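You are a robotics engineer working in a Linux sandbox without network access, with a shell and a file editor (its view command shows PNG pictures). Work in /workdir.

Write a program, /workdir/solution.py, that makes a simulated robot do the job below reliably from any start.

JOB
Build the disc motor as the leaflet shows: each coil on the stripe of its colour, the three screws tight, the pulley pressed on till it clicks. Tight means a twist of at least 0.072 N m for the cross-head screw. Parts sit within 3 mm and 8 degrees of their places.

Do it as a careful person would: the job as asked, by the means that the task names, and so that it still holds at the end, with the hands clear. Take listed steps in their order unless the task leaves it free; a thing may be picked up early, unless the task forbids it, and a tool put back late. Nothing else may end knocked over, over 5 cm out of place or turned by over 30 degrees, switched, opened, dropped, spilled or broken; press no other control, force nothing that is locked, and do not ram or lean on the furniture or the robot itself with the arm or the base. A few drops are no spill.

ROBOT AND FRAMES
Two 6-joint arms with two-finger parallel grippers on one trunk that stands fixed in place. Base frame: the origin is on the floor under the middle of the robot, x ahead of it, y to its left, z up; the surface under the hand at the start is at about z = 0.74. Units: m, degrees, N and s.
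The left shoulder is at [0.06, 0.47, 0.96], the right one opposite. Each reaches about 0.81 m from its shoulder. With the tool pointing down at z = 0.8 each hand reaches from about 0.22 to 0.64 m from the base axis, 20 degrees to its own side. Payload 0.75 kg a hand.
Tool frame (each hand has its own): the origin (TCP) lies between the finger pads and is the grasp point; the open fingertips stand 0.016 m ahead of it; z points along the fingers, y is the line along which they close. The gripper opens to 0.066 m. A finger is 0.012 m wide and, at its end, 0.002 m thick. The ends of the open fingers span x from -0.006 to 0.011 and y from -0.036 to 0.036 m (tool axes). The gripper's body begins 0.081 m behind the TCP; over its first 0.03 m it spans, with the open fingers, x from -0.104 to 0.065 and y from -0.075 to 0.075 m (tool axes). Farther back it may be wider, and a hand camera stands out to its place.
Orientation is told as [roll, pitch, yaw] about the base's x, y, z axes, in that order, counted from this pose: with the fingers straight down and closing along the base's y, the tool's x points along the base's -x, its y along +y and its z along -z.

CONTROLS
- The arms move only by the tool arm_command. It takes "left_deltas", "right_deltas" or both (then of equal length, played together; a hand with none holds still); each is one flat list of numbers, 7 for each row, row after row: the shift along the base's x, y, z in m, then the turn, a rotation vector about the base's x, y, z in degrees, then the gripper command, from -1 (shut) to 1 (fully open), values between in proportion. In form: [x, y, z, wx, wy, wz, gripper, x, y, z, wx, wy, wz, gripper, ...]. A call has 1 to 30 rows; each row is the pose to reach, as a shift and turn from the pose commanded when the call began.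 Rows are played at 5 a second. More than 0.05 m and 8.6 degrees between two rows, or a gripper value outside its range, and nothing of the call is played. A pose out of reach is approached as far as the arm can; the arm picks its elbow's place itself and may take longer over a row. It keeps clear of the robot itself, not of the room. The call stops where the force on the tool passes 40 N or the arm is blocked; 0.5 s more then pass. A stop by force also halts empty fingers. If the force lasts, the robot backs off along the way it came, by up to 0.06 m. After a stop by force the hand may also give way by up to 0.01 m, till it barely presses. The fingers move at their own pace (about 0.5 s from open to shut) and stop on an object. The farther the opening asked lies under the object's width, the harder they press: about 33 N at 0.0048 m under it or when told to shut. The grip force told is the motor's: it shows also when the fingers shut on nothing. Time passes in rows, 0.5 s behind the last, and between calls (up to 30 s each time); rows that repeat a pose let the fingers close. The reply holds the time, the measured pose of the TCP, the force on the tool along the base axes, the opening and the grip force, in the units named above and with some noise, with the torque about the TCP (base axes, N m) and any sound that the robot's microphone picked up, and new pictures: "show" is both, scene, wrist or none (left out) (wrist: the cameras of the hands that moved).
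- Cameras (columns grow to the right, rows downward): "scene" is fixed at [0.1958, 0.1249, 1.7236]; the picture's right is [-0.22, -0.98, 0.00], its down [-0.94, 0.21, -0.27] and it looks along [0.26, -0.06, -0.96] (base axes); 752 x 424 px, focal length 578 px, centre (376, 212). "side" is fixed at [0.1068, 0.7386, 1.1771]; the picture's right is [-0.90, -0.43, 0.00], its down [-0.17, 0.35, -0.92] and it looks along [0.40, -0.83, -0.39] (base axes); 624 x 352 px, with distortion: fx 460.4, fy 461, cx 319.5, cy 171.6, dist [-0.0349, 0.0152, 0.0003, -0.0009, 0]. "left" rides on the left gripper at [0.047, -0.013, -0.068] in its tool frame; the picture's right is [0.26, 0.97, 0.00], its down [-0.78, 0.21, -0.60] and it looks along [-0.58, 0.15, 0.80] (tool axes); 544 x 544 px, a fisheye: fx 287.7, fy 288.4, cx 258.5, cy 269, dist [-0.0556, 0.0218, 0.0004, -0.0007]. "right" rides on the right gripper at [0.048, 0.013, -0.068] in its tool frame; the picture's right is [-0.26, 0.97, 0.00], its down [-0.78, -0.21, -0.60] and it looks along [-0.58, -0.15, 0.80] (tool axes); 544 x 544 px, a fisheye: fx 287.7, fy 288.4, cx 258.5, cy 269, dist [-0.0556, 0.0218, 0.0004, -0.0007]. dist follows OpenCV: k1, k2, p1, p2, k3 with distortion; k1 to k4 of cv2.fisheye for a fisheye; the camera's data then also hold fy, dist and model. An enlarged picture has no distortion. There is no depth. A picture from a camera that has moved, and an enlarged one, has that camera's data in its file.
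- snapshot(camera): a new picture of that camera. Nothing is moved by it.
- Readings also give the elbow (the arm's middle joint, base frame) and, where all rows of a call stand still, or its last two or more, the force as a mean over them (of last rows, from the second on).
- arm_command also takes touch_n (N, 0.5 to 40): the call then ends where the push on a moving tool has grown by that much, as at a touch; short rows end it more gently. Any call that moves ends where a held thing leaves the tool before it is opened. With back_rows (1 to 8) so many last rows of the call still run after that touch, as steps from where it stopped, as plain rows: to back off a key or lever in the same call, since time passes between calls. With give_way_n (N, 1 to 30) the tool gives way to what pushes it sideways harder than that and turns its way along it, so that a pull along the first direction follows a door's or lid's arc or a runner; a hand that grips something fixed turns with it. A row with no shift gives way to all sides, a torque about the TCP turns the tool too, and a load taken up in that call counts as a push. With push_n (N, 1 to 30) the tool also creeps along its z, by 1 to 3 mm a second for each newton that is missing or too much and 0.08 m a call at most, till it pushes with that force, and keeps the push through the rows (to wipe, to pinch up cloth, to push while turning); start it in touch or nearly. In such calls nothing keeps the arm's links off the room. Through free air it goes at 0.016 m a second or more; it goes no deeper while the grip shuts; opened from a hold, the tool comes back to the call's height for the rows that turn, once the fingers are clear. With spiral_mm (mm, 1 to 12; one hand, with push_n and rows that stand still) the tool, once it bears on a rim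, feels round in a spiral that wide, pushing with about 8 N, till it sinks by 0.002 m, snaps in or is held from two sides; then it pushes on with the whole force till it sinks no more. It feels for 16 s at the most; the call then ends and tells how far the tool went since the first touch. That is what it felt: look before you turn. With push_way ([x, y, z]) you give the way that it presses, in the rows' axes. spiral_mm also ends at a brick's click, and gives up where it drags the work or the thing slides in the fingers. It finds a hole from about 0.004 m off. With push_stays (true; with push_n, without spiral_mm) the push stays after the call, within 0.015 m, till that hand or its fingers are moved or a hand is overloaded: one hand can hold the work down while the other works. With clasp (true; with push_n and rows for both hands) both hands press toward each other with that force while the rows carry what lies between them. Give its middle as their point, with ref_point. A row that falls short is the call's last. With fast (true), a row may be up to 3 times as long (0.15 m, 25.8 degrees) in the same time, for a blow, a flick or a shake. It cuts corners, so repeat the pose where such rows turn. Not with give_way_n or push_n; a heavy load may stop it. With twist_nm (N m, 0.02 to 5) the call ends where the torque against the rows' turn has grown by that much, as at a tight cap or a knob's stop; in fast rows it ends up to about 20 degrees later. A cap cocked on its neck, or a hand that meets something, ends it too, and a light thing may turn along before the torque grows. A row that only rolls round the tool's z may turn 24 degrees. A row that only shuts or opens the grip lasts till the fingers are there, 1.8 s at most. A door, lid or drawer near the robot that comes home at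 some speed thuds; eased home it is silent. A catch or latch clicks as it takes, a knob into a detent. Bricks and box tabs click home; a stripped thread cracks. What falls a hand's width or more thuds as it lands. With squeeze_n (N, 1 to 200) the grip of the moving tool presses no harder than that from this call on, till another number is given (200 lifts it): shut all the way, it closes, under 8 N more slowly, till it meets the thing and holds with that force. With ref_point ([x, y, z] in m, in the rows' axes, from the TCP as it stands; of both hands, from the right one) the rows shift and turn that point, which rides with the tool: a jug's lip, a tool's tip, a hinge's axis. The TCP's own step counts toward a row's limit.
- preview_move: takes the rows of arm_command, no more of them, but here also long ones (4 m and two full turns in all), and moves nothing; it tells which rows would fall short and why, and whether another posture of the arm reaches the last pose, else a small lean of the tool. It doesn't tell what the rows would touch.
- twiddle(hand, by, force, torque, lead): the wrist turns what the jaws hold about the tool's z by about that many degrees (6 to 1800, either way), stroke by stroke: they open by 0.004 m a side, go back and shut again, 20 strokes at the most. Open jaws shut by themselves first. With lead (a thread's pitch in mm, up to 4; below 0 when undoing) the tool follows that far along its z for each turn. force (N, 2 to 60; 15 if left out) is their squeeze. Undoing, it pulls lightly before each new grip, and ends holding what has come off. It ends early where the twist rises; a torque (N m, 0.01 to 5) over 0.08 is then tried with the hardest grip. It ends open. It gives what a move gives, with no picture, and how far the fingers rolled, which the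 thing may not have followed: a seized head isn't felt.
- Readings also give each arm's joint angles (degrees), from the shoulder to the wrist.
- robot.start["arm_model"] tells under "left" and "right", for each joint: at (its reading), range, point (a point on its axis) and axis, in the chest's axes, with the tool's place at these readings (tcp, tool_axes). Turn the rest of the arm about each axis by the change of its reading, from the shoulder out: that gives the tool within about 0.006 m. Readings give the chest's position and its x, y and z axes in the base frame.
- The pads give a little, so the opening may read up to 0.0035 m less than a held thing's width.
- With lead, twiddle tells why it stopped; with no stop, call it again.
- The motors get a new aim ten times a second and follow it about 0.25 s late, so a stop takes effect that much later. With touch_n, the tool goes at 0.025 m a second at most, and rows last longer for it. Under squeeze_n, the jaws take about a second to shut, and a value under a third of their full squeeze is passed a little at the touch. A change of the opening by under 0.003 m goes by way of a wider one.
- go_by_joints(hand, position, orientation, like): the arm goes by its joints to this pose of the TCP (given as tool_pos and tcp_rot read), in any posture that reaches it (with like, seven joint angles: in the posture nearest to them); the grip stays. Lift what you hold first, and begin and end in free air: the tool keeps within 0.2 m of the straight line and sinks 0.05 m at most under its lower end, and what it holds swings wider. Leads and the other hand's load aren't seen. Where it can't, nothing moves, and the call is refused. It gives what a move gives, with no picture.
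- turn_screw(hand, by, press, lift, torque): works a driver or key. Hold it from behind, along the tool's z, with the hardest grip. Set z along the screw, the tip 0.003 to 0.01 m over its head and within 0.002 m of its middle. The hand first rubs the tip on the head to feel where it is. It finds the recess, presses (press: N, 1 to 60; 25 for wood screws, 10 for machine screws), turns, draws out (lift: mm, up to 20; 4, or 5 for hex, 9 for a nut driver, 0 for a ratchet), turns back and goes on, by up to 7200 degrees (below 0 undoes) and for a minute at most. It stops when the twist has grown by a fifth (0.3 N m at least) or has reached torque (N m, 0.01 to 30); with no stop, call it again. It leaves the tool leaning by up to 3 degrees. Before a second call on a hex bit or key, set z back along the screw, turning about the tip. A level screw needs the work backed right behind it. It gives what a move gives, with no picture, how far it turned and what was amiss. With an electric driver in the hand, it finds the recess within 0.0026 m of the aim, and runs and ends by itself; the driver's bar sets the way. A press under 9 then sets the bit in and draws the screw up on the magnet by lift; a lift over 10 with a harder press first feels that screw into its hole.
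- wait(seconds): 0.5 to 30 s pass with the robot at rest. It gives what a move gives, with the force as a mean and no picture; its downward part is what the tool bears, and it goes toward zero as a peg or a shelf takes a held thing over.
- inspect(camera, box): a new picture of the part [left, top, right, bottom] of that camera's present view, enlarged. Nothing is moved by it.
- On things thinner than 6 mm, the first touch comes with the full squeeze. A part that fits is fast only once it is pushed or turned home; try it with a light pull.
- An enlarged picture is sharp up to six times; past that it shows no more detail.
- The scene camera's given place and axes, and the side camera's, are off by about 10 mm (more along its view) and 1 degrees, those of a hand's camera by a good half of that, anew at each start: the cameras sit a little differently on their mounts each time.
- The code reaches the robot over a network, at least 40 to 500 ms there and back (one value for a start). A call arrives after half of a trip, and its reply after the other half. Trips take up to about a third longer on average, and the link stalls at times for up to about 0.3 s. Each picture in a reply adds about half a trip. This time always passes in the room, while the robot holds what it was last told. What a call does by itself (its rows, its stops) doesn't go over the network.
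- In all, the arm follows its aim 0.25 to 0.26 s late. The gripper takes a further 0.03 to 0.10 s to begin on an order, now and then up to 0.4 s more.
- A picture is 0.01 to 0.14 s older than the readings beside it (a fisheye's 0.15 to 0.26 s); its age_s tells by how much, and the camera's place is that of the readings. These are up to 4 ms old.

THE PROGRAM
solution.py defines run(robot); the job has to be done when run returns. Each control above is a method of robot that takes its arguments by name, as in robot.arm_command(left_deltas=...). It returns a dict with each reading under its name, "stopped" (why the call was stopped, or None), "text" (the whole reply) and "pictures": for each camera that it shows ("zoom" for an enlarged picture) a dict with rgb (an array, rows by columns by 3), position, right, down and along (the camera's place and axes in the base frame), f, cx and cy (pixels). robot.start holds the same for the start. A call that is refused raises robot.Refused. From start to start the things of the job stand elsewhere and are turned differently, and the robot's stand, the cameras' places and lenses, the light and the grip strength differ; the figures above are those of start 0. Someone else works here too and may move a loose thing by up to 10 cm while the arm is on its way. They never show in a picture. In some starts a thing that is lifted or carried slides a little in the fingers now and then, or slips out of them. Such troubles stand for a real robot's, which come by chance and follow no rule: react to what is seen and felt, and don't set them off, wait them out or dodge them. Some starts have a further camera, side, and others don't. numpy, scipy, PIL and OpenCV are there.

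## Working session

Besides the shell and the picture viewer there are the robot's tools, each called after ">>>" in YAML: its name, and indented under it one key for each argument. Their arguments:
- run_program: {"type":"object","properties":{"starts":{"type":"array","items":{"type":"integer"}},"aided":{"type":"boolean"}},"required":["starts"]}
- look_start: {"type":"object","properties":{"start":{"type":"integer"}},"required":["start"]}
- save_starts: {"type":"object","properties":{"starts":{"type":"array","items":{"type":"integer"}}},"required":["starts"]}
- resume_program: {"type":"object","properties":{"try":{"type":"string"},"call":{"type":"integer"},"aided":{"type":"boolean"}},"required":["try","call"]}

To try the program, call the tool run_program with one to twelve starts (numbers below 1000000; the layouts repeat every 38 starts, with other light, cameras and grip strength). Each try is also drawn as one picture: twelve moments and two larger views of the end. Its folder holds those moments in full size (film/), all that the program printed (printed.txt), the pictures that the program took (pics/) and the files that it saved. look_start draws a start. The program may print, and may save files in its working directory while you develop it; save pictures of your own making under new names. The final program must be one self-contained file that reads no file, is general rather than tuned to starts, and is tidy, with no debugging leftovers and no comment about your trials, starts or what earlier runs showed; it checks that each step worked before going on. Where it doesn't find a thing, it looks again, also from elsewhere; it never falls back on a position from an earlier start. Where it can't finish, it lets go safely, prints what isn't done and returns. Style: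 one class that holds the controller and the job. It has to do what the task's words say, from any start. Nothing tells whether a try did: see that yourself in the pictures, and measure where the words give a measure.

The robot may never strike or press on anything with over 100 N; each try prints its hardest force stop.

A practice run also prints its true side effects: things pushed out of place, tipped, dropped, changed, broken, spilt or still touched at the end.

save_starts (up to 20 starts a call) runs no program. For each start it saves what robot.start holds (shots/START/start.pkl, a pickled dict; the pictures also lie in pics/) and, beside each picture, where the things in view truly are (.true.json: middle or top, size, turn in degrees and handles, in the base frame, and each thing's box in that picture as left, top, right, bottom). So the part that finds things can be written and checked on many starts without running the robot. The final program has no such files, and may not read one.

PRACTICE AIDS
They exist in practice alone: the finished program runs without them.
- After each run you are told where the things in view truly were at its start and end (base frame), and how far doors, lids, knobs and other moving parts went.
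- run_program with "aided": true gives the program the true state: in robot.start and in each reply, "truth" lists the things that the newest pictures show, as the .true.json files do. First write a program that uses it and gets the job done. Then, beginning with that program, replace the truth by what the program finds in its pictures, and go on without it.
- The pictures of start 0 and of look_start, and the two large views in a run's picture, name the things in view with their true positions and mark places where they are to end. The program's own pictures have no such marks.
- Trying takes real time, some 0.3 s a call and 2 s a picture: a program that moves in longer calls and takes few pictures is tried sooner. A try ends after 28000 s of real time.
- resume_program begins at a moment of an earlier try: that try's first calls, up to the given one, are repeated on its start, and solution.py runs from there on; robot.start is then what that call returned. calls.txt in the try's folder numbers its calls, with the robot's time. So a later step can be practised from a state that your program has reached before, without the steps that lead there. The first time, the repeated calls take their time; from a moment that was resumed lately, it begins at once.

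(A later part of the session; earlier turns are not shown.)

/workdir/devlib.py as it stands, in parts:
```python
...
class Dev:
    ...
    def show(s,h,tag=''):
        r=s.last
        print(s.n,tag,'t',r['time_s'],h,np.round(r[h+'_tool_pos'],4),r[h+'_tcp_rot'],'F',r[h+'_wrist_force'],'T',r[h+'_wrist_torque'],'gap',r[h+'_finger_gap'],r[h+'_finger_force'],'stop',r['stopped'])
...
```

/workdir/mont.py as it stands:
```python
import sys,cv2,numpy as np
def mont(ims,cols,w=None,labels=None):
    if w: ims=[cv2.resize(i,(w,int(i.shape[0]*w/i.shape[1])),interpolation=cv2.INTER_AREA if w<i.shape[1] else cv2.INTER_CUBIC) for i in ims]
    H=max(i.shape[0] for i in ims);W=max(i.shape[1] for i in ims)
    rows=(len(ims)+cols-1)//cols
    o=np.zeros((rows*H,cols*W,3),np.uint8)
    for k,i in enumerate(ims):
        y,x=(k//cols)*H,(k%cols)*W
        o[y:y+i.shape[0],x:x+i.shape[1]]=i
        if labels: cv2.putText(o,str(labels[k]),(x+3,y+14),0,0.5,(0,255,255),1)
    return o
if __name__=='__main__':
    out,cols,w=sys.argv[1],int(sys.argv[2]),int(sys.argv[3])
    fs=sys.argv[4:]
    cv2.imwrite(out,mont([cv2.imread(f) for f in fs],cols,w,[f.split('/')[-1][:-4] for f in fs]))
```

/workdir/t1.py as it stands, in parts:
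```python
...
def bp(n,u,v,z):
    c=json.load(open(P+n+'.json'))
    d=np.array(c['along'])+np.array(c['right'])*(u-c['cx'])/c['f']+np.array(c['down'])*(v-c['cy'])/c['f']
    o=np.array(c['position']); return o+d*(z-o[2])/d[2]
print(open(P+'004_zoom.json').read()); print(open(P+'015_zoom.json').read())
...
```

View /workdir/v/a.png

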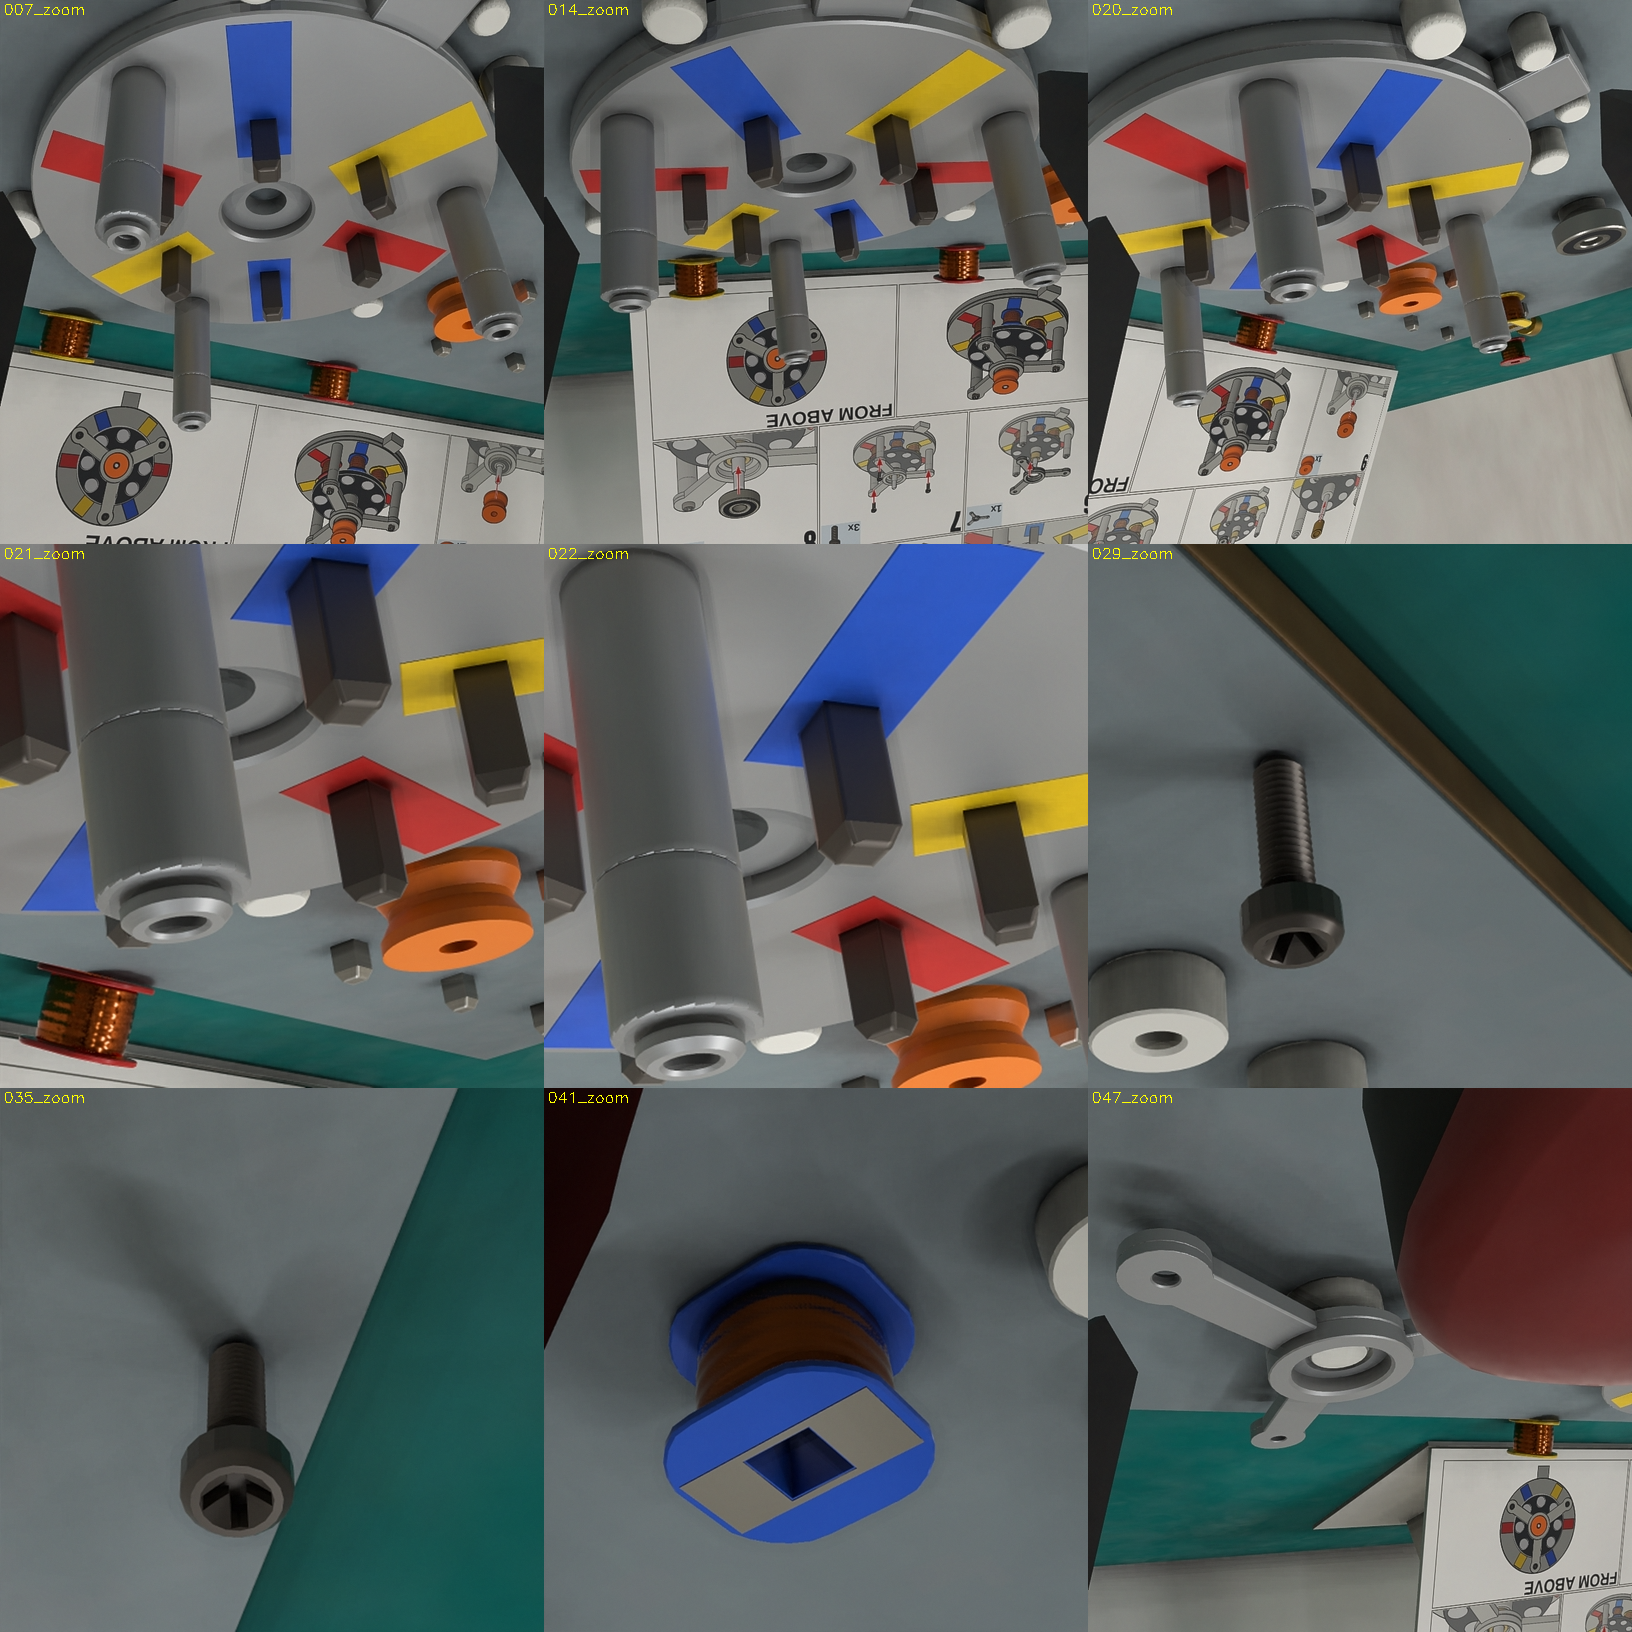

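View /workdir/v/b.png

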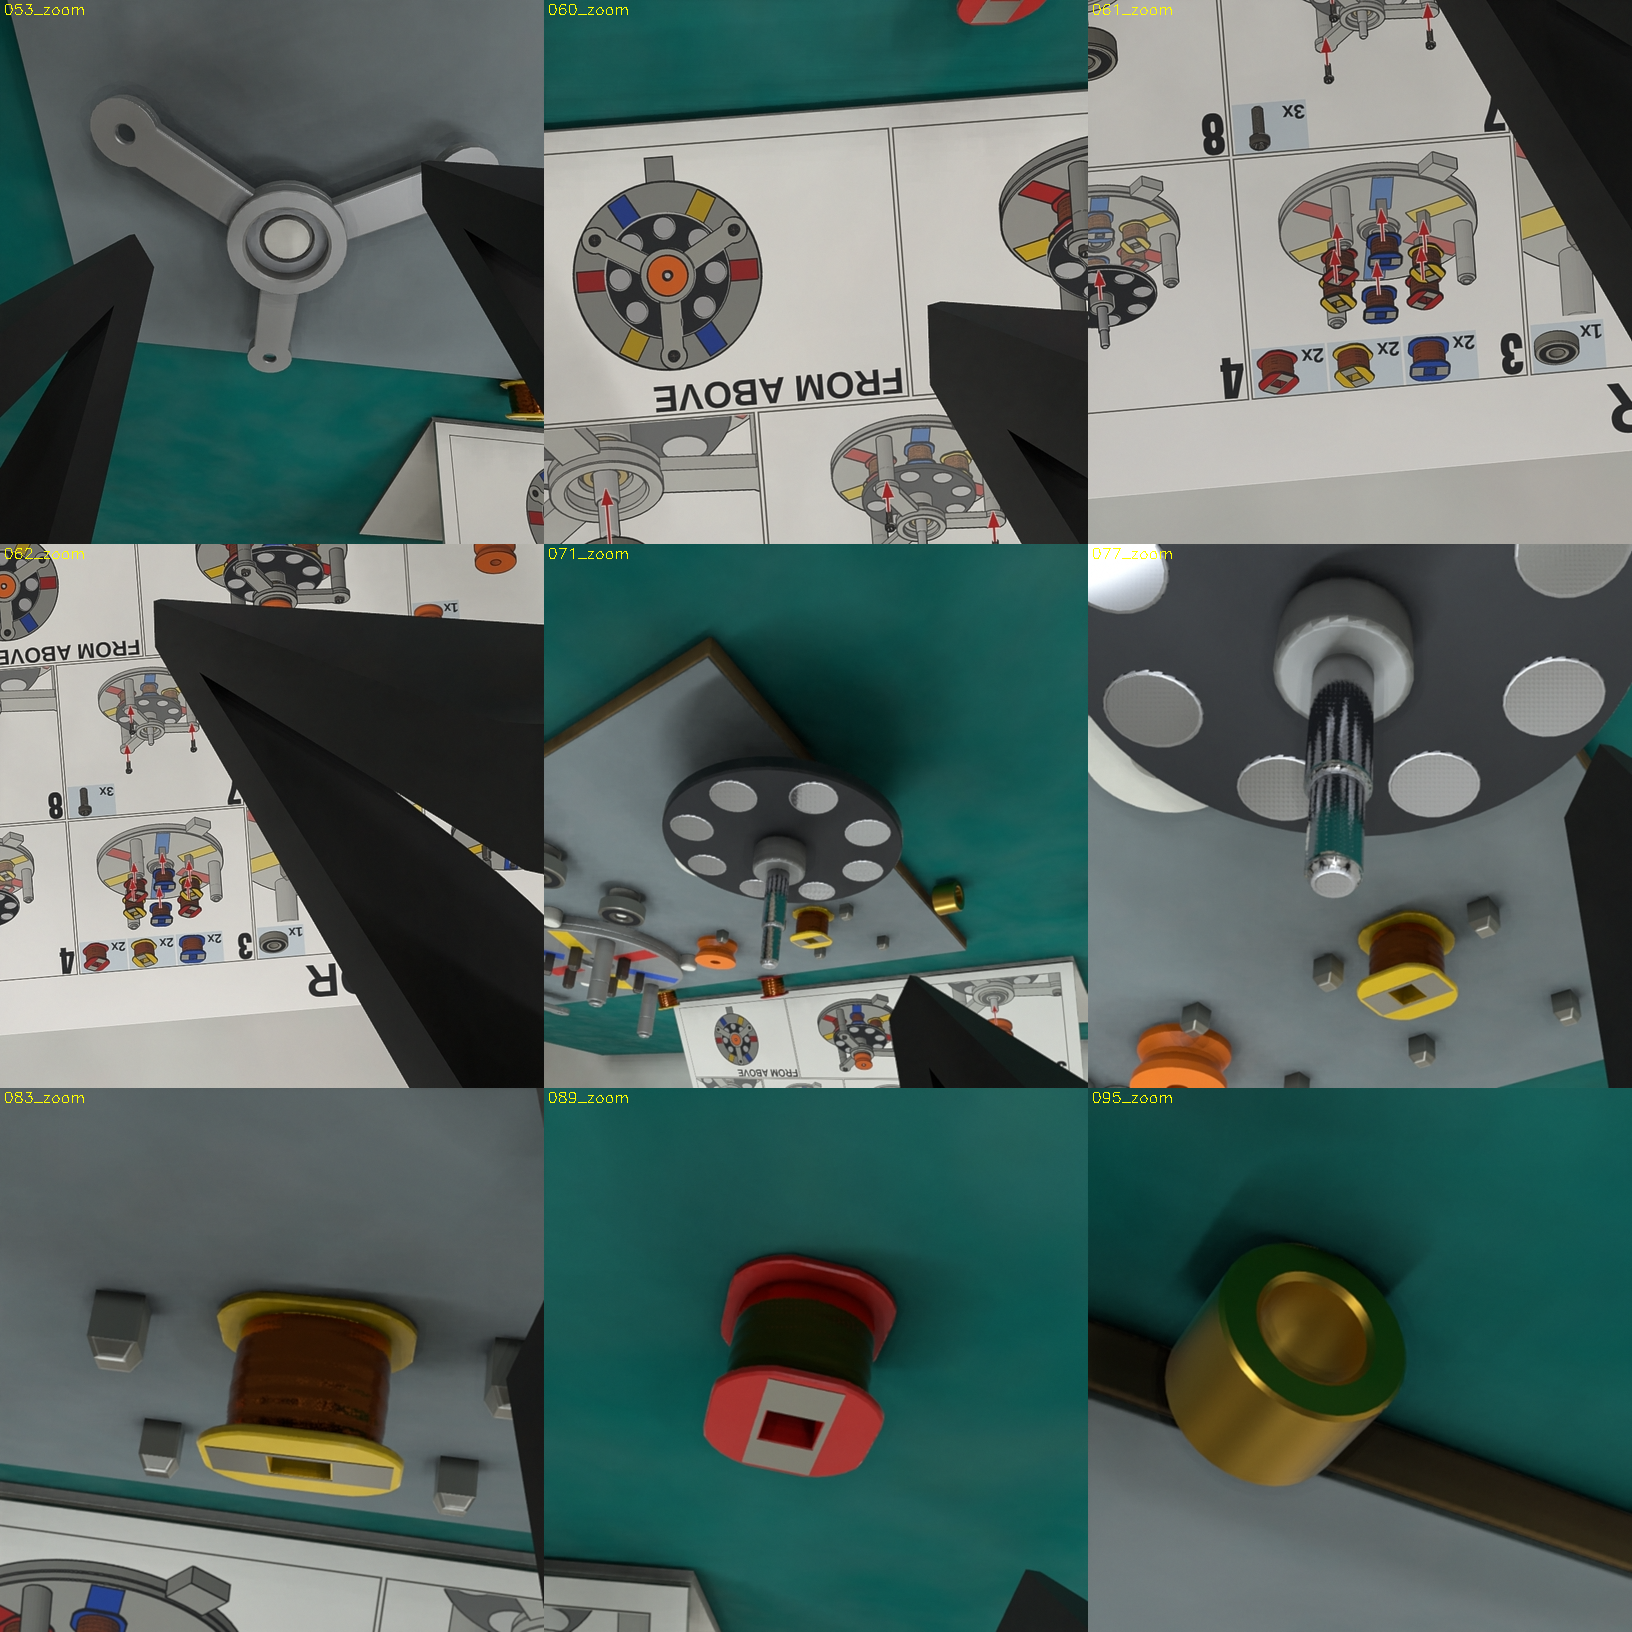

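View /workdir/v/c.png

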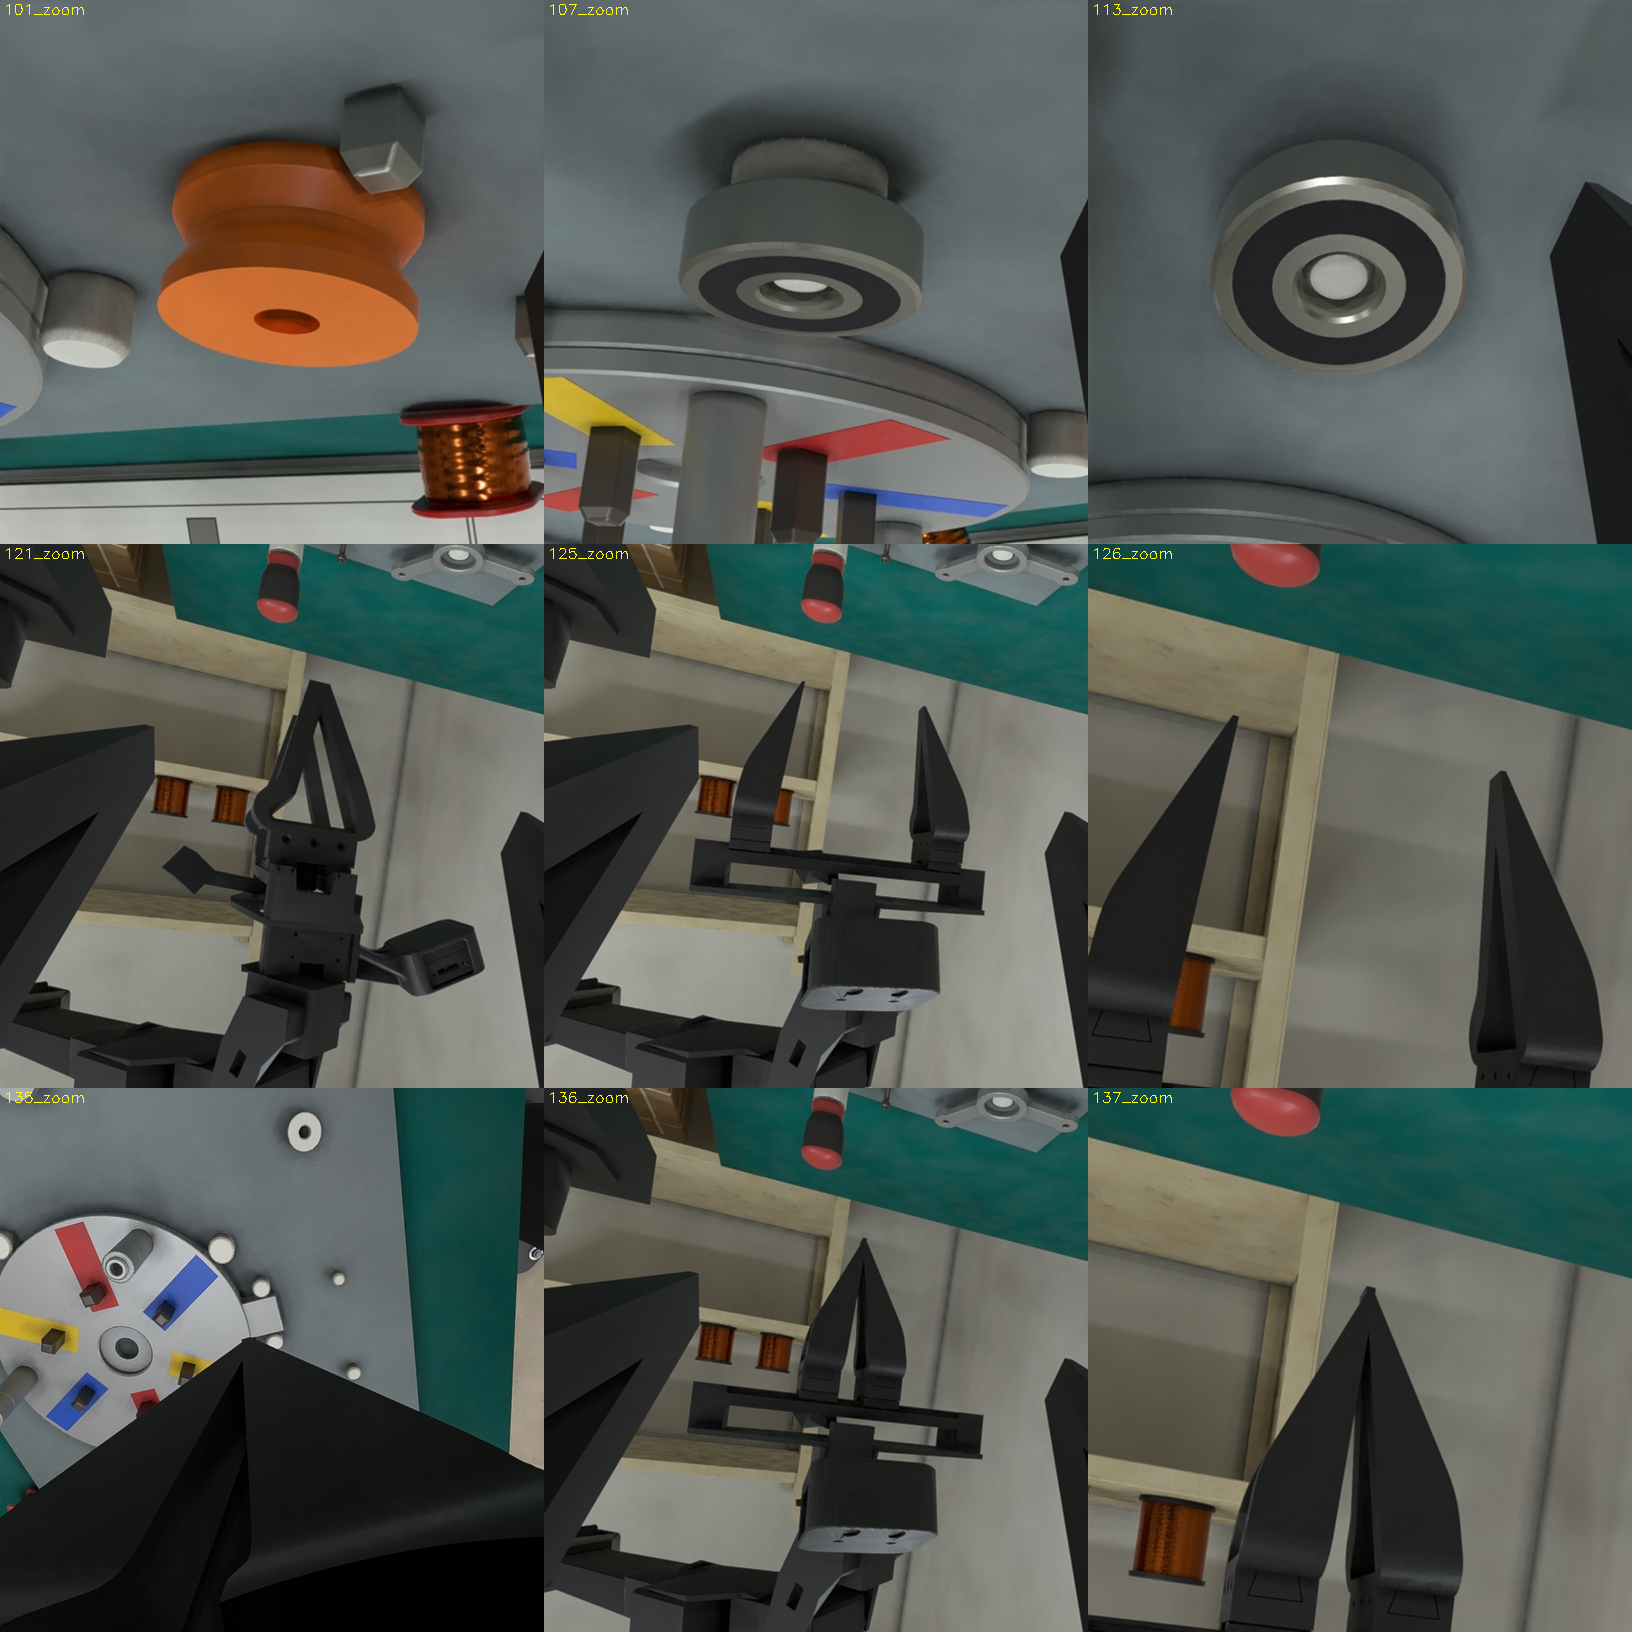

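```bash
cd /workdir; grep -ho '{"name": "\(motor base\|stubby\)[^}]*}' shots/{1,2}/pics/*.true.json | head -4; mkdir -p src; cat > src/geom.py <<'E'
import math

import cv2
import numpy as np
from scipy.optimize import least_squares
from scipy.spatial.transform import Rotation

# Lengths are in mm, angles in degrees unless a name says otherwise; poses are 4 x 4 matrices.

UP = np.array([0.0, 0.0, 1.0])


def unit(v):
    v = np.asarray(v, float)
    return v / np.maximum(np.linalg.norm(v, axis=-1, keepdims=True), 1e-12)


def turn(axis, degrees):
    return Rotation.from_rotvec(unit(axis) * math.radians(degrees)).as_matrix()


def pose(rot=None, at=(0, 0, 0)):
    out = np.eye(4)
    out[:3, :3] = np.eye(3) if rot is None else rot
    out[:3, 3] = at
    return out


def inv(t):
    return pose(t[:3, :3].T, -t[:3, :3].T @ t[:3, 3])


def apply(t, points):
    return np.asarray(points, float) @ t[:3, :3].T + t[:3, 3]


def shifted(t, by):
    return pose(t[:3, :3], t[:3, 3] + by)


def nudge(t, d):
    """The pose shifted by d[:3] and turned about its own origin by the rotation vector d[3:] (radians)."""
    return pose(Rotation.from_rotvec(d[3:]).as_matrix() @ t[:3, :3], t[:3, 3] + d[:3])


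def gap(a, b):
    """The six numbers d for which nudge(b, d) is a."""
    return np.r_[a[:3, 3] - b[:3, 3], Rotation.from_matrix(a[:3, :3] @ b[:3, :3].T).as_rotvec()]


def angle(a, b):
    return math.degrees(math.acos(np.clip(unit(a) @ unit(b), -1, 1)))


def swing(a, b):
    """The least rotation that takes direction a to direction b."""
    axis = np.cross(unit(a), unit(b))
    if np.linalg.norm(axis) < 1e-9:
        axis = np.cross(a, (0.3, 0.8, 0.5))
    return turn(axis, angle(a, b))


def heading(v):
    return math.degrees(math.atan2(v[1], v[0]))


def polar(radius, degrees, z=0.0):
    return np.array([radius * math.cos(math.radians(degrees)), radius * math.sin(math.radians(degrees)), z])


def wrap(degrees, period=360.0):
    return (degrees + period / 2) % period - period / 2


def firmness(shift, degrees):
    """Information matrix for a pose that is known to the given spreads (one number or one for each axis)."""
    return np.diag(np.r_[np.ones(3) / np.square(shift), np.ones(3) / np.square(np.radians(degrees))])


class View:
    """A picture with its lens and the place of its camera."""

    def __init__(self, picture):
        self.rgb = np.ascontiguousarray(picture["rgb"])
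        u, _, vt = np.linalg.svd(np.c_[picture["right"], picture["down"], picture["along"]])
        self.told = pose(u @ vt, np.array(picture["position"]) * 1000)
        self.at = self.told
        self.focal = np.array([picture["f"], picture.get("fy", picture["f"])], float)
        self.centre = np.array([picture["cx"], picture["cy"]], float) - 0.5
        self.fisheye = picture.get("model") == "fisheye"
        self.dist = np.r_[picture.get("dist", []), np.zeros(5)][:5]
        self.size = np.array(self.rgb.shape[1::-1])
        self.soft = cv2.GaussianBlur(self.rgb.astype(np.float32), (0, 0), 0.8)

    def bend(self, r):
        k = self.dist
        if self.fisheye:
            return r * (1 + r ** 2 * (k[0] + r ** 2 * (k[1] + r ** 2 * (k[2] + r ** 2 * k[3]))))
        return r * (1 + np.minimum(r, 1.5) ** 2 * (k[0] + np.minimum(r, 1.5) ** 2 * k[1]))

    def project(self, points):
        c = (np.asarray(points, float) - self.at[:3, 3]) @ self.at[:3, :3]
        side = np.maximum(np.hypot(c[..., 0], c[..., 1]), 1e-9)
        r = np.arctan2(side, c[..., 2]) if self.fisheye else side / np.maximum(c[..., 2], 1e-3)
        return c[..., :2] * (self.bend(r) / side)[..., None] * self.focal + self.centre

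    def rays(self, pixels):
        q = (np.asarray(pixels, float) - self.centre) / self.focal
        seen = np.maximum(np.linalg.norm(q, axis=-1), 1e-9)
        r = seen
        for _ in range(6):
            r = r * seen / self.bend(r)
        theta = r if self.fisheye else np.arctan(r)
        local = np.concatenate([q * (np.sin(theta) / seen)[..., None], np.cos(theta)[..., None]], -1)
        return local @ self.at[:3, :3].T

    def on_level(self, pixels, z):
        d = self.rays(pixels)
        return self.at[:3, 3] + d * ((z - self.at[2, 3]) / np.minimum(d[..., 2], -1e-3))[..., None]

    def holds(self, pixels, margin=2):
        ok = np.all((pixels >= margin) & (pixels <= self.size - 1 - margin), axis=-1)
        if self.fisheye:
            ok &= np.linalg.norm(pixels - self.centre, axis=-1) < self.focal[0] - margin
        return ok

    def colours(self, pixels, image=None):
        p = np.asarray(pixels, np.float32)
        return cv2.remap(self.soft if image is None else image, p[..., 0], p[..., 1], cv2.INTER_LINEAR,
                         borderMode=cv2.BORDER_REPLICATE)


def ring(radius, z, n=32, at=(0, 0)):
    a = np.arange(n) * 2 * np.pi / n
    return np.c_[at[0] + radius * np.cos(a), at[1] + radius * np.sin(a), np.full(n, float(z))]


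def oblong(x0, x1, y0, y1, z):
    return np.array([[x0, y0, z], [x1, y0, z], [x1, y1, z], [x0, y1, z]], float)


class Shape:
    """A surface built of lofted rings, with the edges that a picture of it may show."""

    def __init__(self):
        self.faces, self.face_paint = np.zeros((0, 3, 3)), np.zeros(0, int)
        self.ends, self.normals = np.zeros((0, 2, 3)), np.zeros((0, 2, 3))
        self.paints, self.sharp = np.zeros((0, 2), int), np.zeros(0, bool)

    def add_edges(self, a, b, n1, n2, paints, sharp):
        keep = np.linalg.norm(a - b, axis=1) > 1e-6
        self.ends = np.r_[self.ends, np.stack([a, b], 1)[keep]]
        self.normals = np.r_[self.normals, np.stack([n1, n2], 1)[keep]]
        self.paints = np.r_[self.paints, np.tile(paints, (keep.sum(), 1))]
        self.sharp = np.r_[self.sharp, np.broadcast_to(sharp, keep.shape)[keep]]

    def loft(self, rings, paints, place=np.eye(4), quiet=()):
        """Rings run anticlockwise, from the underside round the outside to the top; quiet ones show only in outline."""
        v = apply(place, np.array(rings, float))
        w = np.roll(v, -1, axis=1)
        normal = unit(np.cross(w[1:] - v[:-1], v[1:] - w[:-1]))
        paints = np.broadcast_to(paints, len(v) - 1)
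        for k, paint in enumerate(paints):
            faces = np.r_[np.stack([v[k], w[k], w[k + 1]], 1), np.stack([v[k], w[k + 1], v[k + 1]], 1)]
            area = np.linalg.norm(np.cross(faces[:, 1] - faces[:, 0], faces[:, 2] - faces[:, 0]), axis=1)
            self.faces = np.r_[self.faces, faces[area > 1e-6]]
            self.face_paint = np.r_[self.face_paint, np.full((area > 1e-6).sum(), paint)]
            before = np.roll(normal[k], 1, axis=0)
            bend = (before * normal[k]).sum(1)
            if bend.min() < 0.99999:
                self.add_edges(v[k], v[k + 1], before, normal[k], (paint, paint), bend < 0.5)
        for k in range(len(v)):
            lo, hi = max(k - 1, 0), min(k, len(v) - 2)
            self.add_edges(v[k], w[k], normal[hi], normal[lo], (paints[hi], paints[lo]), k not in quiet)
        return self

    def lathe(self, profile, paints, n=32, at=(0, 0), quiet=()):
        return self.loft([ring(r, z, n, at) for r, z in profile], paints, quiet=quiet)

    def patch(self, corners, paint, around, place=np.eye(4)):
        """A flat mark on a surface that faces up."""
        v = apply(place, corners)
        up = np.tile(place[:3, 2], (4, 1))
        self.faces = np.r_[self.faces, [v[[0, 1, 2]], v[[0, 2, 3]]]]
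        self.face_paint = np.r_[self.face_paint, paint, paint]
        self.add_edges(v, np.roll(v, -1, axis=0), up, up, (paint, around), True)
        return self

    def join(self, other, place=np.eye(4), edges=True):
        self.faces = np.r_[self.faces, apply(place, other.faces)]
        self.face_paint = np.r_[self.face_paint, other.face_paint]
        if edges:
            self.ends = np.r_[self.ends, apply(place, other.ends)]
            self.normals = np.r_[self.normals, other.normals @ place[:3, :3].T]
            self.paints = np.r_[self.paints, other.paints]
            self.sharp = np.r_[self.sharp, other.sharp]
        return self

    def outline(self, eye, step):
        """Points about a step apart on the edges that face the eye, as edge numbers and shares of their length."""
        sight = unit(eye - self.ends.mean(1))
        facing = np.einsum("ikj,ij->ik", self.normals, sight)
        rim = facing[:, 0] * facing[:, 1] < 0
        used = np.flatnonzero(rim | (self.sharp & (facing.min(1) > 0.08)))
        span = np.linalg.norm(np.cross(self.ends[used, 1] - self.ends[used, 0], sight[used]), axis=1)
        run = np.r_[0, np.cumsum(span)]
        marks = np.arange(step / 2, run[-1], step)
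        k = np.searchsorted(run, marks) - 1
        return used[k], (marks - run[k]) / span[k], rim[used[k]]


def cast(faces, eye, rays):
    """For each ray from the eye, the distance to the first face that it meets, and that face's number."""
    a, b, c = (faces[:, k] - eye for k in range(3))
    normal = np.cross(b - a, c - a)
    level = (a * normal).sum(1)
    front = np.flatnonzero(level < 0)
    if not len(front) or not len(rays):
        return np.full(len(rays), np.inf), np.zeros(len(rays), int)
    a, b, c, normal, level = a[front], b[front], c[front], normal[front], level[front]
    d = rays.astype(np.float32)
    inside = np.ones((len(d), len(front)), bool)
    for p, q in ((a, b), (b, c), (c, a)):
        inside &= d @ unit(np.cross(p, q)).T.astype(np.float32) <= 1e-7
    i, j = np.nonzero(inside)
    reach = level[j] / np.minimum((rays[i] * normal[j]).sum(1), -1e-12)
    order = np.argsort(-reach)
    far, hit = np.full(len(d), np.inf), np.zeros(len(d), int)
    far[i[order]], hit[i[order]] = reach[order], front[j[order]]
    return far, hit
E
cat > src/fit.py <<'E'


class Trace:
    """The edges of a shape as one view should show them, each with the steps in colour found across it."""

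    def __init__(self, shape, at, view, search, count, screens=None):
        self.view = view
        eye = apply(inv(at), view.at[:3, 3])
        edge, share, _ = shape.outline(eye, 0.7)
        tips = apply(at, shape.ends[edge])
        points = tips[:, 0] + share[:, None] * (tips[:, 1] - tips[:, 0])
        pixels = view.project(points)
        keep = np.flatnonzero(view.holds(pixels, 4))
        keep = keep[np.linspace(0, len(keep) - 1, min(len(keep), int(1.6 * count))).astype(int)]
        faces = apply(at, shape.faces)
        faces = faces if screens is None else np.r_[faces, screens]
        sight = points[keep] - view.at[:3, 3]
        far = np.linalg.norm(sight, axis=1)
        keep = keep[cast(faces, view.at[:3, 3], sight / far[:, None])[0] > far - 0.6]
        self.edge, self.share, self.pixels = edge[keep], share[keep], pixels[keep]
        self.local = apply(inv(at), points[keep])
        self.count = len(keep)
        if self.count < 8:
            self.count = 0
            return
        along = unit(view.project(points[keep] + 0.05 * unit(tips[keep, 1] - tips[keep, 0])) - self.pixels)
        self.across = np.c_[along[:, 1], -along[:, 0]]
        offsets = np.arange(-search - 4, search + 5)
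        grid = self.pixels[:, None] + offsets[None, :, None] * self.across[:, None]
        profile = sum(view.colours(grid + k * along[:, None]) for k in (-1.5, 0, 1.5)) / 3
        slope = (profile[:, 2:] - profile[:, :-2]) / np.sqrt((profile[:, 1:-1].mean(2, keepdims=True) + 25) / 125)
        grey = slope.mean(2)
        step = np.sqrt(grey ** 2 + 2 * ((slope - grey[..., None]) ** 2).mean(2))
        left, mid, right = step[:, 2:-4], step[:, 3:-3], step[:, 4:-2]
        peak = (mid >= left) & (mid > right)
        self.found = offsets[4:-4] + np.where(peak, 0.5 * (left - right) / np.minimum(left - 2 * mid + right, -1e-6), 0)
        self.strength = np.where(peak, mid ** 2 / (mid ** 2 + 64), 0)
        self.strength *= self.plausible(shape, eye, profile)

    def plausible(self, shape, eye, profile):
        """How well the colours on the two sides of each step suit the paints on the two sides of the edge."""
        facing = np.einsum("ikj,ij->ik", shape.normals[self.edge], eye - self.local) > 0
        paints = np.where(facing, shape.paints[self.edge], GREY)
        fits = paint_fits(profile / self.view.white, set(paints.flat))
        rows = np.arange(self.count)
        odds = fits[paints[:, 0], rows, 1:-7] * fits[paints[:, 1], rows, 7:-1]
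        return 0.15 + 0.85 * odds

    def offsets(self, at):
        return ((self.view.project(apply(at, self.local)) - self.pixels) * self.across).sum(1)

    def match(self, offsets, spread):
        """Where each point should move to along its normal, and how sure that is."""
        pull = self.strength * np.exp(-0.5 * ((self.found - offsets[:, None]) / spread) ** 2)
        total = pull.sum(1)
        return (pull * self.found).sum(1) / np.maximum(total, 1e-9) - offsets, total / (total + 0.15)

    def support(self, at, spread=1.0):
        pull = self.strength * np.exp(-0.5 * ((self.found - self.offsets(at)[:, None]) / spread) ** 2)
        return pull.max(1)

    def slopes(self, at):
        points = apply(at, self.local)
        here = self.view.project(points)
        d = np.stack([((self.view.project(points + 0.01 * e) - here) * self.across).sum(1) for e in np.eye(3)], 1) * 100
        return np.c_[d, np.cross(points - at[:3, 3], d)]


class Fit:
    """The pose at which a shape's edges lie on those in the views, searched from a guess and held by a prior."""

    def __init__(self, shape, guess, views, firm, searches=(10, 4), count=300, screens=None, prior=None):
        prior = guess if prior is None else prior
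        self.at, self.score, self.count, self.info = guess, 0.0, 0, np.zeros((6, 6))
        for search in searches:
            traces = [t for t in (Trace(shape, self.at, v, search, count, screens) for v in views) if t.count]
            if not traces:
                return
            for spread in np.geomspace(search / 2, max(0.8, search / 8), 7):
                info, push = np.zeros((6, 6)), np.zeros(6)
                for trace in traces:
                    miss, weight = trace.match(trace.offsets(self.at), spread)
                    slopes = trace.slopes(self.at)
                    weighted = slopes.T * weight * min(1.0, 120 / trace.count) / spread ** 2
                    info += weighted @ slopes
                    push += weighted @ miss
                self.at = nudge(self.at, np.linalg.solve(info + firm, push + firm @ gap(prior, self.at)))
        support = np.concatenate([t.support(self.at) for t in traces])
        self.score, self.count, self.info, self.traces = support.mean(), len(support), info, traces
E
cat > src/paint.py <<'E'


GREY, RED, YELLOW, BLUE, ORANGE, BRASS, DARK, WIRE, PLAIN, GREEN = range(10)


def ramp(x, lo, hi):
    return np.clip((x - lo) / (hi - lo), 0, 1)


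def paint_fits(rgb, wanted):
    """For each wanted paint, how well colours (1 is the board's grey) suit it, from 0 to 1. GREY suits all."""
    r, g, b = rgb[..., 0], rgb[..., 1], rgb[..., 2]
    top = np.maximum(np.maximum(r, g), b) + 0.05
    rules = {
        GREY: lambda: 1.0,
        RED: lambda: ramp((r - g) / top, 0.2, 0.42) * ramp((g - b) / top, 0.22, 0.1),
        YELLOW: lambda: ramp((g - b) / top, 0.15, 0.4) * ramp(g / (r + 0.02), 0.62, 0.72) * ramp(r / (g + 0.02), 0.8, 0.95),
        BLUE: lambda: ramp((b - g) / top, 0.12, 0.3) * ramp((b - r) / top, 0.2, 0.4),
        ORANGE: lambda: ramp((r - g) / top, 0.22, 0.36) * ramp((g - b) / top, 0.12, 0.22),
        BRASS: lambda: ramp((g - b) / top, 0.15, 0.35),
        DARK: lambda: ramp(top, 0.95, 0.65) * ramp((g - r) / top, 0.45, 0.25),
        WIRE: lambda: ramp((g - b) / top, 0.05, 0.2),
        PLAIN: lambda: ramp((top - np.minimum(np.minimum(r, g), b)) / top, 0.42, 0.25),
        GREEN: lambda: ramp((g - r) / top, 0.3, 0.5) * ramp((b - r) / top, 0.2, 0.4) * ramp((b - g) / top, 0.25, 0.1),
    }
    out = np.ones((len(rules),) + r.shape, np.float32)
    for paint in wanted:
        out[paint] = rules[paint]()
    return out
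E
cat > pm.py <<'E'
# parametric models for dimension fitting
exec(open('src/geom.py').read()+open('src/paint.py').read()+open('src/fit.py').read())
import json
def load(path):
    c=json.load(open(path+'.json')); c['rgb']=cv2.imread(path+'.png')[...,::-1]
    v=View(c); v.white=np.array([100.,105,108]); return v
def draw(v,shape,at,img=None,col=(0,255,0),sc=1,screens=None):
    if img is None: img=cv2.resize(v.rgb[...,::-1],None,fx=sc,fy=sc,interpolation=cv2.INTER_CUBIC)
    t=Trace(shape,at,v,3,1500,screens)
    if t.count:
      for p,s in zip(t.pixels,t.support(at)):
        cv2.circle(img,tuple((((p+.5)*sc-.5)*16).astype(int)),10,col if s>0.3 else (255,0,255),-1,cv2.LINE_AA,4)
    return img
def base(p):
    s=Shape()
    s.lathe([(p['R'],0),(p['R'],p['top']),(p['seat']+p['sch'],p['top']),(p['seat'],p['top']-p['sch']),(p['seat'],p['floor']),(p['hole'],p['floor']),(p['hole'],0)],PLAIN,48,quiet=(0,6))
    for k in range(3):
        s.lathe([(p['pr'],p['top']),(p['pr'],p['ph']),(p['sr'],p['ph']),(p['sr'],p['sh']-.6),(p['sr']-.6,p['sh']),(p['hr'],p['sh']),(p['hr'],50)],PLAIN,24,polar(p['post'],120*k)[:2],quiet=(2,3,6))
    for k in range(6):
        T=pose(turn(UP,30+60*k)); c=p['core']; a=p['ca']; b=p['cb']
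        s.loft([oblong(c-a,c+a,-a,a,p['top']),oblong(c-a,c+a,-a,a,p['c1']),oblong(c-b,c+b,-b,b,p['c2']),oblong(c,c,0,0,p['c2'])],GREY,T)
        s.patch(oblong(p['s0'],p['s1'],-p['sw'],p['sw'],p['top']+p['st']),[BLUE,RED,YELLOW][k%3],PLAIN,T)
    return s
PB=dict(R=72,top=8,seat=15.2,sch=.8,floor=4,hole=6.5,pr=7.5,ph=59,sr=5,sh=62,hr=2.6,post=62,core=37,ca=3.5,cb=2.3,c1=24,c2=27,s0=26,s1=70,sw=7.5,st=.15)
def bundle(build,p,fixed,views,poses,its=4,search=(8,5,3,3),firm=firmness(20,10),wd=0.3):
    names=[k for k in p if k not in fixed]; p=dict(p); p0=dict(p)
    for srch in search:
        s=build(p)
        poses=[Fit(s,a,[v],firm,(srch,),800).at for a,v in zip(poses,views)]
        tr=[Trace(s,a,v,srch,800) for a,v in zip(poses,views)]
        D=[]
        for k in names:
            s2=build({**p,k:p[k]+0.01}); assert s2.ends.shape==s.ends.shape,k
            D.append((s2.ends-s.ends)/0.01)
        n=len(names);N=n+6*len(views); x=np.zeros(N); Js=[]
        for i,(t,a) in enumerate(zip(tr,poses)):
            S=t.slopes(a); J=np.zeros((t.count,N)); J[:,n+6*i:n+6*i+6]=S
            for j,d in enumerate(D):
                dl=d[t.edge,0]*(1-t.share[:,None])+d[t.edge,1]*t.share[:,None]
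                J[:,j]=((dl@a[:3,:3].T)*S[:,:3]).sum(1)
            Js.append(J)
        for sp in np.geomspace(srch/2,0.8,8):
            H=np.diag(np.r_[np.ones(n)*wd,np.tile([1e-2]*3+[10]*3,len(views))]); g=-H@x
            for t,J in zip(tr,Js):
                m,w=t.match(J@x,sp); H+=(J.T*w)@J/sp**2; g+=(J.T*w)@m/sp**2
            x+=np.linalg.solve(H,g)
        for j,k in enumerate(names): p[k]+=x[j]
        poses=[nudge(a,x[n+6*i:n+6*i+6]) for i,a in enumerate(poses)]
    sd=np.sqrt(np.diag(np.linalg.inv(H)))
    print(' '.join(f'{k}={p[k]:.2f}({sd[j]:.2f})' for j,k in enumerate(names)))
    return p,poses
E
cat > t2.py <<'E'
from pm import *
from mont import mont
import time
s=base(PB); print(len(s.faces),len(s.ends))
names=['runs/004_start0/pics/'+n for n in ['009_right','010_zoom','014_right','015_zoom','019_zoom','024_zoom']]+['runs/005_start0/pics/'+n for n in ['007_zoom','014_zoom','020_zoom','021_zoom','022_zoom','135_zoom']]
V=[load(n) for n in names]; G=pose(None,(480,-70,749)); P=[]
rng=np.random.default_rng(0)
for v in V:
    t=time.time()
    fs=[Fit(s,nudge(G,np.r_[rng.normal(0,6,3),rng.normal(0,.02,3)]),[v],firmness(20,6),(40,20,8,4),300) for _ in range(8)]
    f=max(fs,key=lambda f:f.score); P.append(f.at)
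    print(np.round([g.score for g in fs],2),np.round(gap(f.at,G)*np.r_[1,1,1,[57.3]*3],2),time.time()-t)
cv2.imwrite('v/a.png',mont([draw(v,s,a) for v,a in zip(V,P)],4,450))
import pickle;pickle.dump((names,P),open('bp.pkl','wb'))
E
python3 t2.py
```

```text
{"name": "stubby screwdriver", "centre": [0.365, -0.409, 0.797], "size": [0.095, 0.036, 0.033], "yaw": -84.0, "tilt": 83, "foot_top_z": [0.748, 0.847], "handles": [[0.365, -0.405, 0.823]], "box": [-42, 114, -12, 153]}
{"name": "motor base", "centre": [0.471, -0.17, 0.78], "size": [0.15, 0.169, 0.063], "yaw": -90.0, "tilt": 0, "foot_top_z": [0.749, 0.812], "box": [43, 133, 151, 207]}
{"name": "stubby screwdriver", "centre": [0.365, -0.409, 0.797], "size": [0.095, 0.036, 0.033], "yaw": -84.0, "tilt": 83, "foot_top_z": [0.748, 0.847], "handles": [[0.365, -0.405, 0.823]], "box": [155, 120, 195, 157]}
{"name": "motor base", "centre": [0.471, -0.17, 0.78], "size": [0.15, 0.169, 0.063], "yaw": -90.0, "tilt": 0, "foot_top_z": [0.749, 0.812], "box": [318, 91, 436, 215]}
1572 1464
[0.46 0.47 0.46 0.47 0.47 0.46 0.47 0.46] [-6.9   8.7  19.79  1.51 -1.33 -1.1 ] 0.7303121089935303
[0.11 0.39 0.16 0.15 0.11 0.41 0.38 0.41] [-7.1   8.58 20.36  1.52 -1.09 -0.97] 0.6939537525177002
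[0.38 0.37 0.14 0.36 0.38 0.38 0.37 0.38] [-7.52  6.03 17.45  1.67 -0.6  -1.39] 0.7120757102966309
[0.11 0.34 0.19 0.34 0.1  0.24 0.11 0.36] [-7.45  6.07 17.52  1.44 -0.74 -1.36] 0.7112505435943604
[0.08 0.09 0.08 0.1  0.1  0.1  0.08 0.06] [ 0.31  8.17  1.68 -3.16  1.24  0.32] 0.7094483375549316
[0.15 0.11 0.06 0.1  0.31 0.06 0.08 0.07] [-0.47  0.17 16.43  3.09 -1.76 -1.38] 0.7119390964508057
[0.14 0.15 0.33 0.2  0.14 0.15 0.32 0.14] [-10.11  -5.03  20.54   2.08  -0.77  -1.88] 0.6659152507781982
[0.2  0.19 0.36 0.16 0.21 0.27 0.24 0.26] [-20.73  -1.93   8.09   1.91   0.65  -1.6 ] 0.65401291847229
[0.14 0.21 0.32 0.09 0.16 0.13 0.09 0.14] [  3.14 -21.16  13.71   1.31  -0.62  -3.4 ] 0.6342451572418213
[0.08 0.09 0.08 0.08 0.08 0.08 0.05 0.08] [ 2.81 -0.41  4.48  1.15 -1.26  1.64] 0.6160991191864014
[0.08 0.09 0.1  0.09 0.1  0.1  0.06 0.1 ] [ 5.05 -0.24  3.54  0.72 -0.94  0.02] 0.6199493408203125
[0.4  0.15 0.39 0.38 0.17 0.17 0.39 0.39] [-1.34  2.56 25.47  2.14 -1.68 -1.47] 0.6894526481628418
```

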